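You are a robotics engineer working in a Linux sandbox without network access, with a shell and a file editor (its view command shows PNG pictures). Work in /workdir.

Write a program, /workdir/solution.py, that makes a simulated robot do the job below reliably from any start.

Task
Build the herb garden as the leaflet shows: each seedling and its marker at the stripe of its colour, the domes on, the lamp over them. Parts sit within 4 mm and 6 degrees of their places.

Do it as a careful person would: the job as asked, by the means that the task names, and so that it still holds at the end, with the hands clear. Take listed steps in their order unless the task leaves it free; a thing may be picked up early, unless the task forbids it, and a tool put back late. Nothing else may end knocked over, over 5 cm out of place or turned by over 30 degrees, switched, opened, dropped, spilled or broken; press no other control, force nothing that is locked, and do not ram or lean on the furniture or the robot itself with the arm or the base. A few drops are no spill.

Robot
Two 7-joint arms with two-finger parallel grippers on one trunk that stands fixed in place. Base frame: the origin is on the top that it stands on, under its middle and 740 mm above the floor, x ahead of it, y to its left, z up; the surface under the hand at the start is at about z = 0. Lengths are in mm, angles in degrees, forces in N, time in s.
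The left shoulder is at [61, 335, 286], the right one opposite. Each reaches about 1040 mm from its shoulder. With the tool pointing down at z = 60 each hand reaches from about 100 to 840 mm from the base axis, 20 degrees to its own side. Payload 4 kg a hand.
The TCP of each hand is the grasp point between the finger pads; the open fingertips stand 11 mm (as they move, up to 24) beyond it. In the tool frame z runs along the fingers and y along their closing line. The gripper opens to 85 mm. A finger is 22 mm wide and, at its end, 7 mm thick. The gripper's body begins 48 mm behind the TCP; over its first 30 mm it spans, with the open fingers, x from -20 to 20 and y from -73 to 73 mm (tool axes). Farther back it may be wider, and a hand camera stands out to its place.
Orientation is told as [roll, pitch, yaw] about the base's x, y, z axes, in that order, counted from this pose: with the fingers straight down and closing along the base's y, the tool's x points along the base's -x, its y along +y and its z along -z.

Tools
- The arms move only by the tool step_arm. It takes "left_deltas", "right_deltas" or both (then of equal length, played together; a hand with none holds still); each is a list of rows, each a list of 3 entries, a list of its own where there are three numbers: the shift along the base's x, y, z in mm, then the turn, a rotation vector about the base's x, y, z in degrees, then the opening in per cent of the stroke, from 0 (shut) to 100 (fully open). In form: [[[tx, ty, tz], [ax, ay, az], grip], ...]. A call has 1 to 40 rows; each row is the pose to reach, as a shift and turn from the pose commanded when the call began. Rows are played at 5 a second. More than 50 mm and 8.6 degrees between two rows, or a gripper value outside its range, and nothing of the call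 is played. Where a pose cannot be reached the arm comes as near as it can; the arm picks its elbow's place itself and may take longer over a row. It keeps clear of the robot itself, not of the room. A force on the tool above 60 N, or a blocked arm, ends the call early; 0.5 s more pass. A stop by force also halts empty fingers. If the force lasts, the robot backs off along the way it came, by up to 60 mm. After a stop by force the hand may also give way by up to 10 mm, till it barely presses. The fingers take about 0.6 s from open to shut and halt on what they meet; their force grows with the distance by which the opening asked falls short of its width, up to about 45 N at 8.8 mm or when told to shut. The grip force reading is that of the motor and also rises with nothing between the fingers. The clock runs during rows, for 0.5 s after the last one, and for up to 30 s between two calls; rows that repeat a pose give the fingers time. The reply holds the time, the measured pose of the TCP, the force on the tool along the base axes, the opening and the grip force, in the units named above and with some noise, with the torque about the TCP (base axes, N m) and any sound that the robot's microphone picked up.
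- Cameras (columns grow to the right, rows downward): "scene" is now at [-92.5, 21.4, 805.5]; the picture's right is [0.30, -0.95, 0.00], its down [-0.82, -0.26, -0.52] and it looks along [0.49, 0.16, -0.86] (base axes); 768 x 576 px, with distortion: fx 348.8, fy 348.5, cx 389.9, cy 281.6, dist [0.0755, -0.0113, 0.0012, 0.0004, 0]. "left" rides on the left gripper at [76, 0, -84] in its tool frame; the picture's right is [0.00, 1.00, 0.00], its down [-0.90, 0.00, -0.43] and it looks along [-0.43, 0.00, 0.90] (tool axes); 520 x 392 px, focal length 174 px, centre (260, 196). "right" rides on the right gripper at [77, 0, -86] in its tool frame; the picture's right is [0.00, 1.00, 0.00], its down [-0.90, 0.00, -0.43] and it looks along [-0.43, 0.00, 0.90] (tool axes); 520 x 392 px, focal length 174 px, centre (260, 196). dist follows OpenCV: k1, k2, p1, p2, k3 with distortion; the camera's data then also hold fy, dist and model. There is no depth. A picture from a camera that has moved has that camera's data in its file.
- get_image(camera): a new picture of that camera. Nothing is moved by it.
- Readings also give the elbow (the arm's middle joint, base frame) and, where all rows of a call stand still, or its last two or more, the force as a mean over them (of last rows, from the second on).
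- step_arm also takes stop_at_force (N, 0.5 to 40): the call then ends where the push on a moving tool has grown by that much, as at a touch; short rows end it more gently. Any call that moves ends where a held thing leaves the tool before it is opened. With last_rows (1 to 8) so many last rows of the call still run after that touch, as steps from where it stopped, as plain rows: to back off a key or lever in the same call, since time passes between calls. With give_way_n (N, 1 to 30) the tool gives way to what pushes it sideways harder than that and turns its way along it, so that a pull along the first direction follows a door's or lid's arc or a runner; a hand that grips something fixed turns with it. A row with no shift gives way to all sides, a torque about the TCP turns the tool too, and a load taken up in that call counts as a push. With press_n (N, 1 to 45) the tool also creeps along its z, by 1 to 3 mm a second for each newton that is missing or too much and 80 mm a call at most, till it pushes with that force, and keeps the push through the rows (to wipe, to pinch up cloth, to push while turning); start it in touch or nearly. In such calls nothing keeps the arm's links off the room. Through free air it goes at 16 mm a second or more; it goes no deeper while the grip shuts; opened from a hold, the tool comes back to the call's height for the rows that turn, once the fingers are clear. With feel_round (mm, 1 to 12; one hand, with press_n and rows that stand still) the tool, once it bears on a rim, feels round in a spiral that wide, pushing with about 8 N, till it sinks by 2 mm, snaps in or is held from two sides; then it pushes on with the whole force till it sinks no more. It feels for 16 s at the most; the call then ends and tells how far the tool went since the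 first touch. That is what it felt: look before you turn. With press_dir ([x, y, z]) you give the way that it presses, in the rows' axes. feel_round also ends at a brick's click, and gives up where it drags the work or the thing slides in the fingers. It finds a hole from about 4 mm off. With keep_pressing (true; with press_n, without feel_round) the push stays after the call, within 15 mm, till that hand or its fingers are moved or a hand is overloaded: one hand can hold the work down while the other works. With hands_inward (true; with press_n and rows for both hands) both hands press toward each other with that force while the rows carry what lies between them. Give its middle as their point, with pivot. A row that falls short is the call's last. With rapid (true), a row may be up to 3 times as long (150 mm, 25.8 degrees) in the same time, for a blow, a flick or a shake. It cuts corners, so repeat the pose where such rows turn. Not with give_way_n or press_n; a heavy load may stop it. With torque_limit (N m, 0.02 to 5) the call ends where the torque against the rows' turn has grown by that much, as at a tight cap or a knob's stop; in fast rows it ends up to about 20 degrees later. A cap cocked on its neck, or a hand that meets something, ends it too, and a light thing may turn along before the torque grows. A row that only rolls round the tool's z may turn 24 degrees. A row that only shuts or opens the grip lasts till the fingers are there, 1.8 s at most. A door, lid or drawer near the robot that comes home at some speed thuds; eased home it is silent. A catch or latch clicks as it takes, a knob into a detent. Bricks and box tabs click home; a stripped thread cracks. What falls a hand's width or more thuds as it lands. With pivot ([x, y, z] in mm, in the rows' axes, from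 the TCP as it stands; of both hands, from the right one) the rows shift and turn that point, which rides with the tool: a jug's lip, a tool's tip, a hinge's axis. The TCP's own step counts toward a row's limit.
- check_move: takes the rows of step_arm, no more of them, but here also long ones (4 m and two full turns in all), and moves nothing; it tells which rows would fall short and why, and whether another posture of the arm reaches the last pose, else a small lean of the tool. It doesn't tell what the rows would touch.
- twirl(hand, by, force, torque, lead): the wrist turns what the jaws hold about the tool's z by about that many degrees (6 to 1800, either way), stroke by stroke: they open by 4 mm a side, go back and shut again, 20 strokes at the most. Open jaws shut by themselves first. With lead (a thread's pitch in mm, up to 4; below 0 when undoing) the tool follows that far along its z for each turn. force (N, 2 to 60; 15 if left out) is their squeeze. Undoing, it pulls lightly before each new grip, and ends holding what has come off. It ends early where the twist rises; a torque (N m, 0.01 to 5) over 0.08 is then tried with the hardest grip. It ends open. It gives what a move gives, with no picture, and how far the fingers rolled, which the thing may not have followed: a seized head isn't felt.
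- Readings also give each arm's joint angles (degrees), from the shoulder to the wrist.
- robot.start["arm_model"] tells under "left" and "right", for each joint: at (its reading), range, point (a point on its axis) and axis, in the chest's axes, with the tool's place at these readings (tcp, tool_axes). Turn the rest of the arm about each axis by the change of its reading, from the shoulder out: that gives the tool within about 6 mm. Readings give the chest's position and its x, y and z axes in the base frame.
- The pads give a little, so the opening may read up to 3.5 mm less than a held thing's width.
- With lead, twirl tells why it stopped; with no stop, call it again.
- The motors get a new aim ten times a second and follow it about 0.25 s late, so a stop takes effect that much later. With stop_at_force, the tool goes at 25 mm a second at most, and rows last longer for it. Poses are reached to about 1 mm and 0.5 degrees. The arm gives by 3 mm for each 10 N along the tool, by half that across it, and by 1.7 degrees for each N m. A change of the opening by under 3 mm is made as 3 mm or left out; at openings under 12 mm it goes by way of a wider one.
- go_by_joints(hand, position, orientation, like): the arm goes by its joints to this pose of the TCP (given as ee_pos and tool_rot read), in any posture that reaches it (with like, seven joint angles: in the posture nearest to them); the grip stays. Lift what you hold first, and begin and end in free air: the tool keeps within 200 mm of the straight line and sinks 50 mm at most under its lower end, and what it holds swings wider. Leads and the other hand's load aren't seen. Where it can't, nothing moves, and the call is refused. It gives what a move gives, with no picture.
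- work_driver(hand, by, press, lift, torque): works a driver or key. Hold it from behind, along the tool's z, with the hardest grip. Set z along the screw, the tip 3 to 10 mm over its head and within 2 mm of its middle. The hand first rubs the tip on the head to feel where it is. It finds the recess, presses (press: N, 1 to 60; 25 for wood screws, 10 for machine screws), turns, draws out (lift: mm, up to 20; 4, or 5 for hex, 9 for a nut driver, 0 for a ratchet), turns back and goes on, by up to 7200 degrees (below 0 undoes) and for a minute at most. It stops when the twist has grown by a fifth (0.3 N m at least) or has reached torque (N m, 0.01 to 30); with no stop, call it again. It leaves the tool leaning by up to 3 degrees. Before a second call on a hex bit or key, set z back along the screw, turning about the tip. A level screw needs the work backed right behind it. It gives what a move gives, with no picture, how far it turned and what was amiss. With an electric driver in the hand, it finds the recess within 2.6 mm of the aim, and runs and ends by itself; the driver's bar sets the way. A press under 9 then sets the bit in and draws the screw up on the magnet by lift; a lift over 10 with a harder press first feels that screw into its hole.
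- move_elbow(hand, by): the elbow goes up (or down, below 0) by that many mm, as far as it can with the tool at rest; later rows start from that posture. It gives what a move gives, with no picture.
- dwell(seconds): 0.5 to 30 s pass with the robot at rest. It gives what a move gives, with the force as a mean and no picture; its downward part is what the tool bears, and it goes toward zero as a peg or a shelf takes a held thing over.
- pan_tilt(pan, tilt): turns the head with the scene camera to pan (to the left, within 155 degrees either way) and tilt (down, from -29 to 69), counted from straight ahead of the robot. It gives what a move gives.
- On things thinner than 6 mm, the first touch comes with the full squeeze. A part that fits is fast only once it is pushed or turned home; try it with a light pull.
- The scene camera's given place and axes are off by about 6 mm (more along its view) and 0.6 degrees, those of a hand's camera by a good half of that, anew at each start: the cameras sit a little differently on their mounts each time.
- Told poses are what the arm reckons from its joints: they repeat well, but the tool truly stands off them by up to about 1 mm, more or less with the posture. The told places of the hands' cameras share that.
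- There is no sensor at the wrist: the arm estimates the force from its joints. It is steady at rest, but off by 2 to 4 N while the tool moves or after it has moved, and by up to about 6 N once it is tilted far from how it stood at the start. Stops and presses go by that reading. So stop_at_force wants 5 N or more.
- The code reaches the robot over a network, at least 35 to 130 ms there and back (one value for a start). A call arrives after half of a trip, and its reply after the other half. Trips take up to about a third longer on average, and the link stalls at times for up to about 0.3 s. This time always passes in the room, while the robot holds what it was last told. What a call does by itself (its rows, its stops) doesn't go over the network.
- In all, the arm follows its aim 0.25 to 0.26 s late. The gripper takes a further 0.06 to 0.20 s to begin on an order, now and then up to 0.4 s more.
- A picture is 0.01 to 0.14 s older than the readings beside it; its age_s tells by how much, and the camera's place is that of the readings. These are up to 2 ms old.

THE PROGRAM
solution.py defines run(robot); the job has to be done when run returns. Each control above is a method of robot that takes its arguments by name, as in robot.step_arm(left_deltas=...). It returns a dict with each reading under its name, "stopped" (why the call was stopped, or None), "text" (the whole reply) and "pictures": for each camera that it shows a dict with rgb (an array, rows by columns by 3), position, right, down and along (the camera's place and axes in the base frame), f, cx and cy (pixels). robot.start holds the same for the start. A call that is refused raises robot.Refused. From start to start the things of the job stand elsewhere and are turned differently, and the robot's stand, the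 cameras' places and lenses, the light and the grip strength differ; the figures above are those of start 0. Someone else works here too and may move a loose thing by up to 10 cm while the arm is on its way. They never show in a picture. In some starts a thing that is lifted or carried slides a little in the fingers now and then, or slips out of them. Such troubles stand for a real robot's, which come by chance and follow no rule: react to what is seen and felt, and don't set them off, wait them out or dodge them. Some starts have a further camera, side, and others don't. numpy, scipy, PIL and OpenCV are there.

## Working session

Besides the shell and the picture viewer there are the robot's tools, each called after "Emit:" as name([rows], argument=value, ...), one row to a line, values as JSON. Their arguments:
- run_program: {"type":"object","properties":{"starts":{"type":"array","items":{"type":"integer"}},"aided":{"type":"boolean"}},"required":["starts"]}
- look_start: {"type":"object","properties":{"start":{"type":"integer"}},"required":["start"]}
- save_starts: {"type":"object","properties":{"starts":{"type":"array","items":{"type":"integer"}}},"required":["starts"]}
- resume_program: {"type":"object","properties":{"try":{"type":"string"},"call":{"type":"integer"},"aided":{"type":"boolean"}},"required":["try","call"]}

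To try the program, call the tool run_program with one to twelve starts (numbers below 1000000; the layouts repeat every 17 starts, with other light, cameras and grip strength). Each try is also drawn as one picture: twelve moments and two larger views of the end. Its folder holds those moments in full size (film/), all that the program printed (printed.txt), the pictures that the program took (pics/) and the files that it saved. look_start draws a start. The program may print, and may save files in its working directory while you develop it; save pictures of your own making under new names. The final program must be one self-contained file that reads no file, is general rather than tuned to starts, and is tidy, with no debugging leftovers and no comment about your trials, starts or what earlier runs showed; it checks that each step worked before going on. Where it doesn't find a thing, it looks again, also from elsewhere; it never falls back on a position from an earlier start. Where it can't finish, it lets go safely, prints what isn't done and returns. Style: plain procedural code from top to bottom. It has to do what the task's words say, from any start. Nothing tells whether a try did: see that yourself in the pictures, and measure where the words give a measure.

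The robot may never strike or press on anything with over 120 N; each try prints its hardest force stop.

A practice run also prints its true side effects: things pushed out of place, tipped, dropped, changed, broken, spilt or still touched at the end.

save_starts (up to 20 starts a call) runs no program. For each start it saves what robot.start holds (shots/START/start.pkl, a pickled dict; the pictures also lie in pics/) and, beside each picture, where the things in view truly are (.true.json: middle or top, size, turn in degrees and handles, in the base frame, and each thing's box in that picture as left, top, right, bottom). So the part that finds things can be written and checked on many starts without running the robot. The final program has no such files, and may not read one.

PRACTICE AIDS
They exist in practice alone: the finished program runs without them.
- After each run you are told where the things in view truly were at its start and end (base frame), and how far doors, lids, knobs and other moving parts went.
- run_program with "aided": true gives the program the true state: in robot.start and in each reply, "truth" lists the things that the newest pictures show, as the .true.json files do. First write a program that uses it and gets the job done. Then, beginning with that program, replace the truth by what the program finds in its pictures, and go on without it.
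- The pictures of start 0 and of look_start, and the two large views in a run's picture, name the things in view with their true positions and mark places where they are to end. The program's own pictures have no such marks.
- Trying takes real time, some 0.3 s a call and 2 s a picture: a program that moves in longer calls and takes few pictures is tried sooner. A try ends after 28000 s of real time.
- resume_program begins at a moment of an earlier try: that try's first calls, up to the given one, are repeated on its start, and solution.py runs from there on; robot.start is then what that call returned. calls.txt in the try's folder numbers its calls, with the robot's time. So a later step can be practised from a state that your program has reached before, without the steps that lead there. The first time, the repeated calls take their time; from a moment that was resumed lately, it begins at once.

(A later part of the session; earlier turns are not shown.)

```bash
cd /workdir; cat tmp/hook.py; cat tmp/tr.py; cat tmp/ed.py; cat src/e_survey.py
```

```text
# ======== development hook
import pickle, time, base64, zlib, traceback
import builtins
def print(*a):
    with open('log.txt', 'a') as f: builtins.print(*a, file=f)
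    t = str(a[0])
    if not t.startswith((' ', '==')) or t.startswith('== end'): builtins.print(' '.join(map(str, a))[-260:])
LOG = dict(calls=0, t0=time.time(), pics=0, truth=None)
def snap_state():
    return dict(state={k: (np.packbits(v) if k in ('free', 'bare') else v) for k, v in state.items() if k not in ('robot', 'clutter', 'reply')},
                reply={k: v for k, v in state['reply'].items() if k not in ('pictures', 'truth')},
                parts={n: {k: v for k, v in p.items() if k not in ('sightings', 'model')} for n, p in parts.items()})
def load_state(d):
    state.update({k: (np.unpackbits(v)[:len(GRID)].astype(bool) if k in ('free', 'bare') else v) for k, v in d['state'].items()}, clutter=None, reply=d['reply'])
    parts.clear()
    for n, p in d['parts'].items(): parts[n] = dict(p, model=MODELS[n.rstrip(' 123')])
class Spy:
    def __init__(s, robot): s.r = robot; s.start = robot.start; s.Refused = robot.Refused
    def __getattr__(s, m):
        def f(**k):
            r = getattr(s.r, m)(**k); LOG['calls'] += 1
            if m == 'get_image':
                LOG['pic'] = r['pictures'][k['camera']]; LOG['truth'] = r.get('truth')
                pickle.dump(dict(snap_state(), hand=k['camera'], pic=LOG['pic'], truth=LOG['truth']), open(f"v_{LOG['calls']:04d}.pkl", 'wb'))
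                print(f"  #{LOG['calls']} picture {k['camera']}")
            elif m != 'check_move':
                h = k.get('hand') or ('left' if 'left_deltas' in k else 'right')
                print(f"  #{LOG['calls']} {m[:4]} {h[0]} t{r['t']:.0f} n{len(k.get(h + '_deltas', []))} {r[h + '_ee_pos']} {r[h + '_tool_rot']} F{r[h + '_wrist_force']} w{r[h + '_grip_width']} f{r[h + '_gripper_force']} q{np.round(r[h + '_joint angles']).astype(int).tolist()} {(r['stopped'] or '')[:110]}")
            return r
        return f
def logged(fn, show):
    def g(*a, **k):
        t = time.time(); r = fn(*a, **k); show(r, time.time() - t, *a, **k); return r
    return g
def _rec(r, dt, view, name, spread):
    d = difference(parts[name]['pose'], r['pose'])
    print(f"    rec {name} sp{spread[0]} m{r['merit']:.2f} s{r['support']:.2f} n{r['count']:.0f} d{d.round(1).tolist()}")
recognise = logged(recognise, _rec)
def measure_load(view, f=measure_load):
    h = view['hand']; n = load(h); a = parts[n]['hold']; sup = []
    def spy(*k, f=fit):
        r = f(*k); sup.append(round(r['support'], 2)); return r
    g = globals(); keep = g['fit']; g['fit'] = spy
    try: return f(view)
    finally: g['fit'] = keep; print(f"    held {n} {np.array(sup).tolist()} d{difference(a, held(h)).round(1).tolist()}" + (' SLID' if parts[n]['hold'] is not a else ''))
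def plan_move(name, host, seat, f=plan_move):
    t = time.time(); r = h, g, w, gap, stop, via = f(name, host, seat); t -= time.time(); c = choose_grasp(name, parts[name]['pose'], parts[stop]['pose'] @ via, {}); t += time.time()
    print(f"    grasp {name} c{c[0]:.0f} {h} {to_polar(h, parts[name]['pose'] @ g).round().astype(int).tolist()} at {g[:3, 3].round().astype(int).tolist()} w{w:.0f}+{gap:.0f} {time.time() - t:.1f}s" + ('' if via is seat else f" VIA {stop} {via[:3, 3].round().tolist()} {bearing(via[:, 0]):.0f} tilt {tilt(via):.0f}"))
    return r
def plan_pinch(name, goal, f=plan_pinch):
    t = time.time(); r = f(name, goal)
    if r is None: print(f'    grasp {name} no pinch'); return r
    c, h, g, w, gap = r
    print(f"    grasp {name} PINCH c{c:.0f} {h} {to_polar(h, parts[name]['pose'] @ g).round().astype(int).tolist()} at {g[:3, 3].round().astype(int).tolist()} w{w:.0f}+{gap:.0f} {time.time() - t:.1f}s"); return r
def plan_drag(name, f=plan_drag):
    t = time.time(); r = f(name)
    print(f"    grasp {name} DRAG", r and f"{r[0]} {to_polar(r[0], r[1]).round().astype(int).tolist()} by {r[2].round().tolist()} lean {180 - tilt(r[1]):.0f}", f"{time.time() - t:.1f}s"); return r
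def plan_meeting(name, giver, pinch, span, goal, f=plan_meeting):
    t = time.time(); r = f(name, giver, pinch, span, goal)
    if r is None or not load(giver): return r
    c, offer, g, w, gap = r; T = offer @ held(giver) @ g
    print(f"    grasp {load(giver)} MEET c{c:.0f} at {offer[:3, 3].round().astype(int).tolist()} leans {180 - tilt(offer):.0f} {180 - tilt(T):.0f} own {180 - tilt(g):.0f} q {posture(giver, offer)[0][4:].round().astype(int).tolist()} {posture(partner(giver), T)[0][4:].round().astype(int).tolist()} w{w:.0f}+{gap:.0f} {time.time() - t:.1f}s"); return r
def press_down(hand, host, seat, f=press_down):
    r = f(hand, host, seat); print('   depth 0', difference(parts[host]['pose'] @ seat, parts[load(hand)]['pose']).round(1), r); return r
def look_past(view, host, f=look_past):
    print('    aside from', state['tool'][view['hand']][:3, 3].round()); r = f(view, host); print('    aside seen', r); return r
def inspect(steps, f=inspect):
    print('== inspect call', LOG['calls']); r = f(steps); RESUME and RESUME['done'].clear(); return r
calibrate = logged(calibrate, lambda r, dt, v: print('    mounts', [difference(np.eye(4), state['mount'][h]).round(2).tolist() for h in HANDS], {n: (p['pose'][:2, 3].round(1).tolist(), round(float(bearing(p['pose'][:, 0])), 1), len(p.get('sightings', []))) for n, p in parts.items()}))
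_install, _run, _survey = install, run, survey
def install(name, host, seat):
    if RESUME and name in RESUME['done']: return True
    print(f"== {name} call {LOG['calls']} t {state['reply']['t']:.0f} wall {time.time() - LOG['t0']:.0f}")
    pickle.dump(dict(snap_state(), done=list(LOG['done']), herbs=LOG['herbs'], calls=LOG['calls']), open(f"s_{name.replace(' ', '_')}.pkl", 'wb'))
    ok = _install(name, host, seat); LOG['done'].append(name)
    return ok
def survey():
    if RESUME:
        reply = state['reply']; load_state(RESUME); state.setdefault('aim', {}); take_readings(reply); LOG['done'] = list(RESUME['done']); LOG['herbs'] = RESUME['herbs']; LOG['calls'] = RESUME['calls']
    else:
        LOG['done'] = []; LOG['herbs'] = _survey()
    return LOG['herbs']
def begin(robot, _begin=begin):
    if RESUME:
        state.update(robot=robot, reply=robot.start); return
    _begin(robot)
def run(robot):
    try: _run(Spy(robot))
    except Exception: print(traceback.format_exc())
    print(f"== end t {state['reply']['t']:.0f} wall {time.time() - LOG['t0']:.0f}")
import sys,re
run,name=sys.argv[1],sys.argv[2]; verbose=len(sys.argv)>3
L=open(f'runs/{run}/log.txt').read().split('\n')
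i=[k for k,l in enumerate(L) if l.startswith(f'== {name} call')][0]
j=[k for k,l in enumerate(L) if k>i and (l.startswith(('== ok','== FAILED','== end')))][0]
on=False; prevw=None; out=[]
for l in L[i:j+1]:
    if l.startswith(name+':'): on=True
    m=re.match(r'  #(\d+) (\w+) (\w) t\S+ n(\d+) (\[.*?\]) (\[.*?\]) F(\[.*?\]) w(\S+) f(\S+) q\[.*?\] ?(.*)',l)
    if m:
        w=float(m[8]); F=eval(m[7]); big=max(map(abs,F))>8
        if on and (m[10] or big or (float(m[9])>1.3)!=prevw or verbose): out.append(f"#{m[1]} {m[3]} {[round(x) for x in eval(m[5])]} F{[round(x) for x in F]} w{w} f{m[9]} {m[10][:50]}")
        prevw=float(m[9])>1.3; continue
    if not on: continue
    m=re.match(r'  #(\d+) picture',l)
    if m: out.append(f'#{m[1]} pic'); continue
    m=re.match(r'    rec (.*) sp(\S+) m(\S+) s(\S+) n(\d+)',l)
    if m:
        if m[1]==name: out[-1]+=f' {m[3][1:]}/{m[5]}'
        continue
    out.append(l.strip()[:130])
print(' | '.join(out).replace('| grasp','\n grasp').replace('| ==','\n=='))
def sub(f,a,b):
    f='/workdir/src/'+f if '/' not in f else f
    s=open(f).read(); assert s.count(a)==1,(f,s.count(a),a); open(f,'w').write(s.replace(a,b))
def between(f,a,b,new):
    f='/workdir/src/'+f if '/' not in f else f
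    s=open(f).read(); i=s.index(a); j=s.index(b,i) if b else len(s); open(f,'w').write(s[:i]+new+s[j:])
A,B,C,D,E,F='a_frames.py','b_models.py','c_vision.py','d_motion.py','e_survey.py','f_job.py'


# ---------------------------------------------------------------- looking round

def look_at(point, distance, hands=HANDS, earlier=()):
    """Take a picture of a point from a free place, and from another side than the earlier views."""
    options = []
    for hand, heading, lean in itertools.product(hands, range(0, 360, 20), (-15., 0., 15.)):
        T = pose(yaw=heading, pitch=lean) @ CAMERA_AHEAD
        T[:3, 3] = point - apply(T @ inverse(state["tool_in_camera"][hand]), [0., -0.1 * distance, distance])
        away = difference(state["tool"][hand], T)
        likeness = sum(max(0., 100. - norm(difference(view["tool"], T)[3:])) for view in earlier)
        options.append((strain(hand, T) + 0.01 * norm(away[:3]) + 0.02 * norm(away[3:]) + 0.1 * (likeness + abs(lean)),
                        hand, T))
    for _, hand, T in sorted(options, key=rating):
        if strain(hand, T) < 60 and margins(hand, [T], STROKE).min() > 25 and any(routes(hand, state["rest"][hand], T)):
            state["grip"][hand] = 100.
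            travel(hand, T)
            return snapshot(hand)
    return None


def hiding_places(near):
    """Points of the table to look at: unexplained low things first, then a grid, the nearest first."""
    clutter_distance(np.zeros((1, 3)))
    heights = (state["clutter"] < 0).sum(2)
    labels, count = ndimage.label(heights > 0)
    lumps = [GRID_CORNER[:2] + CELL * np.argwhere(labels == i).mean(0) for i in range(1, count + 1)
             if heights[labels == i].max() * CELL < 150]
    grid = np.array(list(itertools.product(np.arange(80., 800., 220.), np.arange(-880., 900., 220.))))
    spots = sorted(grid[off_table(grid) < 0], key=lambda spot: norm(spot - near[:2]))
    return [np.r_[spot, 30.] for spot in lumps + spots]


def missing():
    return [name for kind in WANTED for name in names_of(kind) if name not in parts]


def survey_from_above():
    """Bring both arms into their upright posture and picture the table from above."""
    for hand in sorted(HANDS, key=lambda hand: SIDE[hand] * state["tool"][hand][1, 3]):
        state["rest"][hand] = from_polar(hand, [0., 330., 330., -SIDE[hand] * 100., 0., 0.])
        go_by_joints(hand, state["rest"][hand])
    views = [snapshot(hand) for hand in HANDS]
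    for hand in HANDS:
        travel(hand, from_polar(hand, [-SIDE[hand] * 40., 400., 340., 0., 0., 0.]))
        views.append(snapshot(hand))
        for y in (60., 280., 500., 720.):
            row = (pose(x, SIDE[hand] * y, 355.) @ CAMERA_AHEAD for x in np.arange(640., 380., -20.))
            lookout = next((T for T in row if strain(hand, T) < 6 and margins(hand, [T], STROKE).min() > 25), None)
            if lookout is not None and way_to(hand, lookout):
                travel(hand, lookout)
                views.append(snapshot(hand))
        state["rest"][hand] = from_polar(hand, [0., 330., 340., 0., 0., 0.])
        retire(hand)
        views.append(snapshot(hand))
    return views


def read_colours(views, name, patches):
    """The herb whose colour each of three patches on a part has; by hue, purple < red < yellow."""
    for attempt in range(5):
        hues = [[], [], []]
        for view, (i, patch) in itertools.product(views, enumerate(patches)):
            area = paint(view, [patch], parts[name]["pose"], np.zeros(view["clear"].shape, np.uint8)) > 0
            hue, strength, _ = cv2.cvtColor(view["image"], cv2.COLOR_RGB2HSV)[area & view["clear"]].T
            hues[i] += list(wrap(hue[strength > 0.25]))
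        if min(map(len, hues)) > 30:
            middles = [np.median(hue) for hue in hues]
            if np.diff(np.sort(middles)).min() > 12:
                return [("thyme", "basil", "chives")[rank] for rank in np.argsort(np.argsort(middles))]
        view = look_at(apply(parts[name]["pose"], patches[1]["middle"]), 260., earlier=views[len(views) - attempt:])
        views += [view] if view else []
    raise RuntimeError(f"the colours on the {name} cannot be read")


def survey():
    """Find every part, calibrate the cameras and read the colours; returns the herbs in the deck's order."""
    views = survey_from_above()
    take_stock(views)
    adjust(views, 2.)
    for view in views:
        carve(view)
    for hand in HANDS:
        choose_rest(hand)
    for spot in hiding_places(np.array([300., 0.])):
        view = missing() and look_at(spot, 330.)
        if view:
            views.append(view)
            take_stock(views)
    if missing():
        raise RuntimeError("not found: " + ", ".join(missing()))
    for hand in HANDS:
        close = []
        for distance in (250., 230., 250.):
            view = look_at(apply(parts["tank"]["pose"], [0., 0., 40.]), distance, [hand], close)
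            close += [view] if view else []
        views += close
    calibrate(views)
    state["calibrated"] = True
    stripes = [box((x - 17, x + 17), (STRIPE_Y - 5, STRIPE_Y + 5), (5, 6)) for x in STATIONS]
    herbs = read_colours(views, "deck", stripes)
    markers = read_colours(views, "full rack", MODELS["full rack"][2:])
    rack = parts.pop("full rack")["pose"]
    parts["rack"] = dict(model=MODELS["rack"], pose=rack, on=None)
    contents = [(herb + " marker", pose(x, 0., 8.)) for herb, x in zip(markers, RACK_SLOTS)]
    for name, place in contents + [("post", pose(RACK_POST, 0., 6.))]:
        parts[name] = dict(model=MODELS[name], pose=rack @ place, on="rack")
    return herbs
```

```bash
cd /workdir; grep -n -B14 -A6 "row 1 steps" runs/030_start206/log.txt | cut -c1-260; echo; grep -n -B12 -A6 "tank is not where" runs/030_start206/log.txt | cut -c1-220
```

```text
81-  #65 step l t146 n1 [315.0, 181.4, 177.3] [-0.3, 0.5, 78.4] F[-1.3, -0.2, 0.3] w6.8 f43.1 q[46, 9, 19, 125, -4, 47, 77] 
82-  #66 step l t150 n13 [315.3, 180.9, 116.9] [0.1, 0.6, 78.5] F[-0.9, 0.4, 0.1] w6.8 f42.8 q[45, 17, 19, 130, -11, 34, 84] 
83-  #67 picture left
84-    held float [0.9, 0.9, 0.91] d[-0.5, 0.1, -0.3, -0.1, -0.4, -0.0]
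85-    rec tank sp0.8 m0.53 s0.44 n147 d[0.1, -0.4, -0.4, -0.0, -0.0, -0.0]
86-    rec tank sp3.0 m0.53 s0.45 n147 d[0.1, -0.5, -0.7, -0.0, -0.0, -0.0]
87-    rec tank sp6.0 m0.83 s0.83 n174 d[4.0, 1.3, -0.5, 0.1, 0.1, -2.3]
88-    rec tank sp3.0 m0.80 s0.80 n173 d[-0.1, 0.1, 0.0, 0.1, 0.1, -0.0]
89-    rec tank sp6.0 m0.83 s0.83 n173 d[8.4, -2.0, -0.4, 0.1, 0.2, -2.3]
90-    rec tank sp3.0 m0.79 s0.79 n172 d[-0.0, 0.1, -0.0, 0.1, 0.1, -0.1]
91-    rec tank sp6.0 m0.52 s0.43 n147 d[0.6, 1.8, -0.7, -0.0, -0.0, 4.5]
92-    rec tank sp3.0 m0.53 s0.44 n147 d[0.0, -0.0, -0.2, 0.0, 0.0, 0.0]
93-  #68 step l t159 n40 [196.7, 169.5, 114.5] [-0.2, 0.8, 165.3] F[-0.7, -0.1, -0.9] w6.8 f42.1 q[85, 9, 40, 145, -12, 28, -20] 
94-  #69 step l t164 n40 [138.2, 161.2, 114.7] [-0.9, 0.7, -151.4] F[-1.3, 0.2, 0.9] w6.8 f41.9 q[4, 33, -87, 145, 49, 47, -158] 
95:float: row 1 steps farther than a row can; nothing moved
96-  #70 step l t166 n6 [138.0, 162.1, 174.3] [-1.0, 0.7, -151.3] F[-1.2, 0.3, 0.0] w6.8 f42.4 q[-13, 31, -106, 138, 36, 59, -146] 
97-  #71 step l t168 n7 [199.7, 0.5, 187.7] [0.3, 0.8, -149.8] F[-2.0, 0.1, -1.2] w6.8 f42.5 q[17, 38, -78, 112, 42, 67, -142] 
98-  #72 move l t171 n0 [200.0, 0.1, 187.7] [0.3, 0.8, -149.8] F[-1.0, -0.1, -0.8] w6.8 f42.2 q[41, 18, -33, 112, 14, 53, -112] 
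99-  #73 picture left
100-    held float [0.94, 0.93, 0.93] d[-0.4, -0.0, -0.4, 0.0, -0.3, 0.0]
101-  #74 step l t172 n1 [199.8, 0.2, 177.0] [0.3, 0.8, -149.8] F[-1.7, 0.0, 1.0] w6.8 f42.2 q[42, 20, -33, 113, 15, 51, -113] 

169-  #117 step l t246 n10 [186.5, 292.2, 141.0] [0.3, -37.0, 151.7] F[-1.3, 0.9, -1.7] w6.0 f41.7 q[16, 25, -9, 128, 6, 64, -1] 
170-  #118 step l t248 n10 [158.7, 200.6, 140.5] [-0.3, -36.9, 78.6] F[0.4, 1.1, -3.0] w6.0 f42.5 q[56, 28, -30, 128, 24, 67, -4] 
171-  #119 picture left
172-    held deck [0.96, 0.96, 0.96] d[-0.1, 0.2, 0.4, -0.1, 0.1, 0.1]
173-    rec tank sp0.8 m0.48 s0.48 n83 d[-0.6, 0.7, 0.1, 0.0, 0.0, -0.2]
174-    aside from [159. 201. 140.]
175-  #120 step l t250 n6 [236.0, 278.7, 156.1] [-0.4, -36.7, 78.7] F[-0.4, 0.6, -2.1] w6.0 f42.5 q[39, 20, -25, 135, 34, 63, 11] 
176-  #121 picture left
177-    held deck [0.97, 0.97, 0.97] d[-0.1, 0.2, 0.4, -0.1, 0.1, 0.1]
178-    rec tank sp0.8 m0.00 s0.00 n0 d[0.0, 0.0, 0.0, 0.0, 0.0, 0.0]
179-  #122 step l t252 n6 [158.6, 200.7, 140.3] [-0.4, -36.8, 78.6] F[-0.2, 1.0, -2.8] w6.0 f42.1 q[56, 28, -31, 128, 24, 67, -4] 
180-    aside seen False
181:deck: the tank is not where it was
182-  #123 step l t254 n6 [158.9, 200.8, 201.4] [-0.2, -36.8, 78.6] F[-0.2, 1.6, -2.8] w6.0 f41.9 q[52, 19, -33, 123, 20, 78, 4] 
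183-  #124 step l t257 n9 [197.2, 323.6, 201.9] [-0.2, -37.0, 143.9] F[-0.5, 0.2, -2.0] w6.0 f41.6 q[16, 16, -8, 125, 10, 76, 7] 
184-  #125 step l t259 n8 [176.2, 380.3, 136.8] [0.0, -37.0, 179.7] F[-1.1, -0.2, 0.1] w6.0 f41.9 q[-4, 24, 7, 131, 5, 62, 8] 
185-  #126 picture left
186-    held deck [0.96, 0.96, 0.96] d[-0.1, 0.2, 0.5, -0.2, 0.1, 0.1]
187-  #127 step l t260 n1 [175.8, 380.4, 126.7] [0.0, -37.0, 179.7] F[-1.1, 0.3, -0.8] w6.0 f42.0 q[-4, 26, 7, 131, 5, 59, 8] 
```

```bash
cd /workdir; grep -n -B8 -A5 "did not arrive" runs/030_start201/log.txt | cut -c1-260; echo; grep -n -B8 -A5 "did not arrive" runs/030_start200/log.txt | cut -c1-260
```

```text
629-    rec post sp0.8 m0.46 s0.46 n52 d[-0.2, 0.1, -0.1, 0.0, 0.1, -0.1]
630-  #392 step l t663 n2 [443.8, 316.1, 171.6] [-0.2, -0.1, 75.0] F[0.4, -1.5, 1.1] w30.0 f0.0 q[148, -24, 139, 111, 20, 52, 86] 
631-  #393 step l t664 n2 [444.0, 316.1, 172.0] [-0.2, -0.1, 75.0] F[0.5, -1.6, 1.1] w14.0 f42.1 q[148, -24, 139, 111, 20, 52, 86] 
632-  #394 step l t666 n6 [444.3, 316.5, 232.0] [-0.2, -0.1, 75.0] F[-0.2, -1.6, -1.2] w14.0 f41.8 q[144, -18, 135, 105, 15, 62, 91] 
633-  #395 step l t669 n10 [470.8, 156.3, 304.3] [-0.2, -0.3, 47.0] F[-0.4, -0.8, -0.1] w14.0 f42.1 q[164, -26, 124, 85, 22, 80, 92] 
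634-  #396 move l t670 n0 [470.8, 156.3, 304.4] [-0.3, -0.3, 47.1] F[-0.4, -1.8, -0.5] w14.0 f41.6 q[167, -24, 131, 85, 19, 79, 95] 
635-  #397 step l t672 n10 [450.3, 40.3, 304.6] [-0.4, 0.2, 28.7] F[0.0, -0.4, -0.2] w14.0 f42.0 q[176, -45, 98, 77, 44, 94, 80] 
636-  #398 step l t675 n15 [444.0, 316.2, 231.6] [-0.3, -0.2, 74.9] F[0.2, -1.6, 0.8] w14.0 f42.0 q[127, -39, 94, 106, 41, 76, 61] 
637:post: the left hand did not arrive: it is held up
638-  #399 step l t677 n6 [443.6, 316.6, 293.0] [-0.3, -0.2, 75.0] F[0.2, -1.1, -2.0] w14.0 f41.7 q[124, -36, 89, 98, 36, 84, 65] 
639-  #400 step l t678 n3 [444.5, 316.2, 269.3] [-0.2, -0.2, 74.9] F[-0.6, -0.4, 0.9] w14.0 f41.9 q[126, -38, 90, 101, 38, 81, 63] 
640-  #401 move l t681 n0 [444.5, 316.2, 269.5] [0.0, -0.2, 74.9] F[-0.3, -1.9, -0.3] w14.0 f42.0 q[142, -16, 133, 100, 13, 69, 92] 
641-  #402 picture left
642-    held post [0.61, 0.65, 0.69] d[5.4, 0.4, 0.8, 0.0, 1.8, 0.0]

228-  #166 step l t372 n6 [643.9, 271.3, 204.2] [-0.5, 1.8, 156.8] F[-1.1, 0.7, -2.0] w41.3 f0.0 q[16, 42, 21, 66, -15, 73, 27] 
229-  #167 step l t374 n7 [649.0, 251.9, 226.7] [0.2, -0.3, 119.8] F[1.7, -1.1, -2.6] w85.0 f0.1 q[14, 43, 14, 58, -9, 80, 58] 
230-  #168 picture left
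231-    rec float sp2.0 m0.00 s0.00 n0 d[0.0, 0.0, 0.0, 0.0, 0.0, 0.0]
232-  #169 step l t378 n11 [616.1, 185.6, 226.7] [0.1, -6.3, -158.7] F[-0.2, -0.1, -0.9] w85.0 f0.0 q[26, 46, 30, 57, -24, 88, -21] 
233-  #170 step l t381 n10 [645.0, 87.7, 225.9] [0.0, -11.9, -84.5] F[0.9, 0.1, -2.0] w85.0 f0.0 q[34, 48, 42, 56, -42, 84, -94] 
234-  #171 step l t383 n10 [694.0, 70.4, 155.9] [2.5, -16.8, -39.8] F[-15.8, 2.1, 29.1] w82.9 f0.1 q[43, 54, 50, 67, -51, 62, -133] 
235-  #172 step l t390 n31 [648.7, 251.7, 202.6] [-2.5, 1.6, 119.7] F[-0.1, -2.4, -2.2] w85.0 f0.0 q[14, 41, 12, 66, -8, 71, 58] 
236:float: the left hand did not arrive: it is held up
237-  #173 step l t392 n6 [648.3, 251.7, 262.6] [-2.5, 1.6, 119.7] F[-0.2, 0.3, -1.1] w85.0 f0.0 q[13, 39, 12, 59, -8, 80, 58] 
238-  #174 step l t395 n10 [606.2, 236.3, 262.1] [-1.7, -5.1, -167.9] F[-0.8, -1.1, -2.3] w85.0 f0.1 q[22, 41, 28, 58, -18, 90, -10] 
239-  #175 step l t398 n9 [619.7, 160.1, 262.8] [-0.7, -11.0, -103.2] F[0.3, -0.3, -2.1] w85.0 f0.0 q[28, 44, 39, 57, -36, 91, -72] 
240-  #176 step l t400 n9 [676.7, 137.0, 214.0] [-0.1, -15.1, -60.3] F[3.5, 0.4, -0.8] w85.0 f0.0 q[32, 48, 46, 63, -47, 76, -109] 
241-  #177 picture left
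```

```bash
cd /workdir; sed -n 55,135p runs/030_start206/log.txt | cut -c1-200; cat runs/030_start206/printed.txt | head -40; ls runs/030_start206 | grep -v "^v_\|^s_"
```

```text
  #52 step r t128 n7 [310.6, -475.5, 339.7] [-0.2, 0.2, -150.1] F[0.1, -0.9, 1.2] w85.3 f0.0 q[8, -4, 35, 104, 2, 80, 57] 
  #53 step l t130 n8 [403.8, 327.7, 339.7] [0.0, -0.3, 116.4] F[-0.4, 0.6, -1.0] w22.9 f0.1 q[31, 5, 34, 96, -2, 80, 67] 
  #54 step l t133 n7 [341.6, 58.2, 340.2] [0.1, 0.0, 69.9] F[-1.1, 0.9, 0.4] w23.1 f0.0 q[56, 11, 15, 88, -3, 81, 70] 
  #55 step l t135 n7 [313.9, 22.5, 129.6] [0.1, -0.1, 63.3] F[-0.7, -0.1, -1.4] w23.1 f0.1 q[60, 26, 13, 111, -8, 44, 74] 
  #56 picture left
    rec float sp0.8 m0.80 s0.80 n83 d[-0.1, 0.1, 0.0, 0.0, 0.0, 0.0]
    rec float sp3.0 m0.80 s0.80 n83 d[-0.1, 0.1, 0.0, 0.0, 0.0, 0.0]
    rec pot 1 sp0.8 m0.89 s0.89 n124 d[-0.3, 0.1, -0.0, -0.0, 0.0, 0.0]
    rec pot 1 sp3.0 m0.89 s0.89 n124 d[-0.3, 0.1, -0.1, -0.0, 0.0, -0.0]
    rec dome 1 sp0.8 m0.95 s0.95 n70 d[-0.1, 0.0, -0.4, -0.0, -0.0, 0.0]
    rec float sp0.8 m0.81 s0.81 n83 d[-0.0, 0.0, 0.0, 0.0, 0.0, 0.0]
    rec float sp3.0 m0.79 s0.79 n83 d[0.0, 0.0, 0.0, 0.0, 0.0, -0.0]
    rec chives seedling sp0.8 m0.98 s0.98 n125 d[-0.1, -0.0, 0.1, -0.0, 0.0, 0.0]
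  #57 step l t136 n1 [314.0, 22.8, 129.4] [0.1, -0.1, 63.3] F[-0.9, 0.1, -1.5] w23.1 f0.1 q[60, 26, 13, 111, -8, 44, 74] 
  #58 step l t139 n9 [313.2, 22.7, 88.5] [0.1, -0.1, 63.4] F[-1.1, 0.6, -0.8] w22.9 f0.0 q[58, 30, 11, 113, -9, 37, 75] 
  #59 picture left
    rec float sp0.8 m0.82 s0.82 n92 d[-0.0, 0.0, 0.0, -0.0, -0.0, -0.0]
    rec float sp3.0 m0.82 s0.82 n92 d[0.0, 0.0, 0.0, 0.0, -0.0, -0.0]
  #60 step l t140 n2 [313.5, 23.0, 84.6] [0.2, -0.1, 63.3] F[-1.3, 0.4, -0.2] w22.9 f0.1 q[58, 31, 11, 114, -9, 37, 75] 
  #61 step l t141 n2 [313.6, 23.1, 84.7] [-0.1, 0.3, 63.3] F[-1.8, -0.2, -0.2] w6.8 f42.6 q[58, 30, 10, 114, -9, 36, 76] 
  #62 step l t143 n6 [314.1, 22.6, 144.8] [-0.1, 0.0, 63.3] F[-1.7, -0.8, -1.3] w6.8 f42.7 q[60, 24, 13, 110, -7, 47, 74] 
  #63 step l t145 n8 [315.3, 182.3, 187.5] [-0.3, 0.6, 78.6] F[-1.2, -0.7, -1.3] w6.8 f42.3 q[46, 7, 19, 124, -4, 49, 76] 
  #64 picture left
    held float [0.95, 0.95, 0.95] d[-0.5, 0.1, -0.2, 0.0, -0.4, 0.0]
    rec tank sp0.8 m0.60 s0.43 n182 d[-0.3, -0.1, 0.0, 0.0, -0.0, -0.0]
    rec tank sp3.0 m0.60 s0.43 n182 d[-0.3, -0.1, 0.1, 0.0, -0.0, -0.0]
  #65 step l t146 n1 [315.0, 181.4, 177.3] [-0.3, 0.5, 78.4] F[-1.3, -0.2, 0.3] w6.8 f43.1 q[46, 9, 19, 125, -4, 47, 77] 
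  #66 step l t150 n13 [315.3, 180.9, 116.9] [0.1, 0.6, 78.5] F[-0.9, 0.4, 0.1] w6.8 f42.8 q[45, 17, 19, 130, -11, 34, 84] 
  #67 picture left
    held float [0.9, 0.9, 0.91] d[-0.5, 0.1, -0.3, -0.1, -0.4, -0.0]
    rec tank sp0.8 m0.53 s0.44 n147 d[0.1, -0.4, -0.4, -0.0, -0.0, -0.0]
    rec tank sp3.0 m0.53 s0.45 n147 d[0.1, -0.5, -0.7, -0.0, -0.0, -0.0]
    rec tank sp6.0 m0.83 s0.83 n174 d[4.0, 1.3, -0.5, 0.1, 0.1, -2.3]
    rec tank sp3.0 m0.80 s0.80 n173 d[-0.1, 0.1, 0.0, 0.1, 0.1, -0.0]
    rec tank sp6.0 m0.83 s0.83 n173 d[8.4, -2.0, -0.4, 0.1, 0.2, -2.3]
    rec tank sp3.0 m0.79 s0.79 n172 d[-0.0, 0.1, -0.0, 0.1, 0.1, -0.1]
    rec tank sp6.0 m0.52 s0.43 n147 d[0.6, 1.8, -0.7, -0.0, -0.0, 4.5]
    rec tank sp3.0 m0.53 s0.44 n147 d[0.0, -0.0, -0.2, 0.0, 0.0, 0.0]
  #68 step l t159 n40 [196.7, 169.5, 114.5] [-0.2, 0.8, 165.3] F[-0.7, -0.1, -0.9] w6.8 f42.1 q[85, 9, 40, 145, -12, 28, -20] 
  #69 step l t164 n40 [138.2, 161.2, 114.7] [-0.9, 0.7, -151.4] F[-1.3, 0.2, 0.9] w6.8 f41.9 q[4, 33, -87, 145, 49, 47, -158] 
float: row 1 steps farther than a row can; nothing moved
  #70 step l t166 n6 [138.0, 162.1, 174.3] [-1.0, 0.7, -151.3] F[-1.2, 0.3, 0.0] w6.8 f42.4 q[-13, 31, -106, 138, 36, 59, -146] 
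  #71 step l t168 n7 [199.7, 0.5, 187.7] [0.3, 0.8, -149.8] F[-2.0, 0.1, -1.2] w6.8 f42.5 q[17, 38, -78, 112, 42, 67, -142] 
  #72 move l t171 n0 [200.0, 0.1, 187.7] [0.3, 0.8, -149.8] F[-1.0, -0.1, -0.8] w6.8 f42.2 q[41, 18, -33, 112, 14, 53, -112] 
  #73 picture left
    held float [0.94, 0.93, 0.93] d[-0.4, -0.0, -0.4, 0.0, -0.3, 0.0]
  #74 step l t172 n1 [199.8, 0.2, 177.0] [0.3, 0.8, -149.8] F[-1.7, 0.0, 1.0] w6.8 f42.2 q[42, 20, -33, 113, 15, 51, -113] 
  #75 step l t176 n18 [199.9, -0.1, 91.1] [0.1, 0.3, -149.8] F[-2.1, 0.1, -0.1] w6.8 f42.2 q[48, 29, -26, 120, 22, 36, -119] 
  #76 picture left
    held float [0.94, 0.94, 0.97] d[-0.4, 0.0, -0.3, 0.0, -0.3, 0.0]
  #77 step l t177 n2 [200.2, -0.0, 87.6] [0.1, 0.3, -149.9] F[-0.8, -0.1, 0.5] w6.8 f42.6 q[48, 30, -26, 120, 22, 35, -120] 
  #78 step l t178 n5 [200.5, -0.5, 84.5] [0.1, 0.3, -149.9] F[-1.4, -0.1, 0.1] w6.8 f42.0 q[48, 30, -25, 120, 23, 34, -120] stopped in row 5 (left hand): the force on the tool changed by as much as wa
   depth 0 [ 0.3 -0.8  0.1 -0.2  0.2  0.1] True
  #79 step l t180 n2 [200.6, -0.5, 84.4] [0.1, 0.3, -150.4] F[-1.4, -0.3, -0.6] w16.9 f0.0 q[48, 30, -25, 120, 23, 34, -119] 
  #80 step l t182 n6 [199.8, -1.1, 139.1] [0.1, 0.3, -150.4] F[-1.2, -0.3, -0.5] w16.9 f0.0 q[45, 24, -29, 116, 17, 44, -114] 
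    grasp float c7 right [55, 316, 86, 65, -15, 0] at [1, -2, 86] w7+16 0.2s
  #81 step l t185 n8 [270.0, 48.6, 339.8] [0.1, 0.2, -155.1] F[-1.3, -0.3, -1.7] w16.9 f0.1 q[29, 7, -28, 94, 4, 80, -82] 
  #82 step l t187 n8 [377.9, 339.6, 339.9] [0.2, 0.3, -173.5] F[-1.0, 0.9, 0.1] w16.9 f0.0 q[-6, 1, -4, 99, 0, 79, -4] 
  #83 step l t189 n7 [246.0, 551.3, 340.2] [-0.3, 0.2, 169.9] F[-1.2, -0.5, -0.2] w16.9 f0.0 q[-28, -4, 21, 104, 1, 79, 58] 
  #84 step r t192 n10 [321.5, -116.3, 339.5] [0.1, 10.7, -86.0] F[0.6, -1.4, 1.5] w22.9 f0.0 q[34, 0, 4, 102, -10, 74, 66] 
  #85 step r t195 n10 [200.8, -3.3, 132.0] [-0.1, 15.1, -60.0] F[2.2, -1.2, 2.0] w22.9 f0.1 q[47, 19, -9, 126, -21, 31, 82] 
  #86 picture right
    rec float sp0.8 m0.71 s0.71 n74 d[0.6, -0.4, 0.0, -0.0, -0.0, -0.0]
    rec float sp3.0 m0.75 s0.75 n74 d[0.7, -0.6, 0.0, -0.0, -0.0, -0.0]
    rec tank sp0.8 m0.76 s0.76 n185 d[0.6, 0.2, -0.4, 0.0, 0.0, 0.2]
    rec tank sp3.0 m0.77 s0.77 n185 d[0.5, 0.3, -0.8, 0.1, 0.1, 0.2]
    rec float sp0.8 m0.75 s0.75 n74 d[0.1, -0.1, 0.0, -0.0, -0.0, 0.0]
    rec float sp3.0 m0.75 s0.75 n74 d[0.2, -0.2, 0.0, -0.0, -0.0, -0.0]
    rec chives seedling sp0.8 m0.90 s0.99 n97 d[0.5, -0.3, 0.1, -0.0, 0.0, -0.0]
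  #87 step r t196 n1 [202.2, -3.2, 131.1] [0.0, 15.1, -60.1] F[0.9, 1.0, 1.8] w22.9 f0.1 q[47, 19, -9, 126, -21, 31, 82] 
  #88 step r t199 n9 [201.4, -2.5, 90.1] [0.0, 15.1, -60.1] F[0.5, 0.4, 3.8] w22.9 f0.2 q[45, 25, -12, 128, -24, 22, 86] 
  #89 picture right
    rec float sp0.8 m0.82 s0.82 n81 d[0.1, -0.3, 0.1, 0.0, -0.0, 0.0]
    rec float sp3.0 m0.82 s0.82 n81 d[0.1, -0.3, 0.1, -0.0, -0.0, 0.0]
  #90 step r t200 n2 [202.2, -3.7, 86.3] [0.0, 15.1, -60.1] F[1.3, 0.2, 1.8] w22.9 f0.1 q[45, 26, -12, 129, -24, 21, 86] 
  #91 step r t201 n2 [202.2, -3.7, 86.4] [0.0, 15.1, -60.1] F[1.3, 0.2, 1.9] w6.8 f41.9 q[45, 26, -12, 129, -24, 21, 86] 
  #92 step r t203 n6 [202.6, -2.7, 147.1] [0.0, 15.1, -60.1] F[0.6, -0.7, 0.1] w6.8 f42.6 q[46, 17, -10, 124, -20, 34, 80] 
  #93 step r t206 n10 [73.2, 155.4, 188.5] [0.3, 15.0, -26.2] F[0.2, -0.5, 1.8] w6.8 f42.6 q[68, 29, -16, 95, -8, 52, 76] 
  #94 picture right
    held float [0.82, 0.92, 0.94] d[0.4, -0.1, 0.2, 0.0, -0.0, 0.0]
    rec tank sp0.8 m0.92 s0.92 n115 d[0.2, -0.4, 0.0, 0.0, -0.0, -0.3]
float: row 1 steps farther than a row can; nothing moved
deck: the tank is not where it was
dome 3: it has slipped out of the fingers
dome 3: no hand can take it to its place
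The herb garden is built.
== end t 1070 wall 2178
calls.txt
film
film.png
log.txt
pics
printed.txt
solution.py
```

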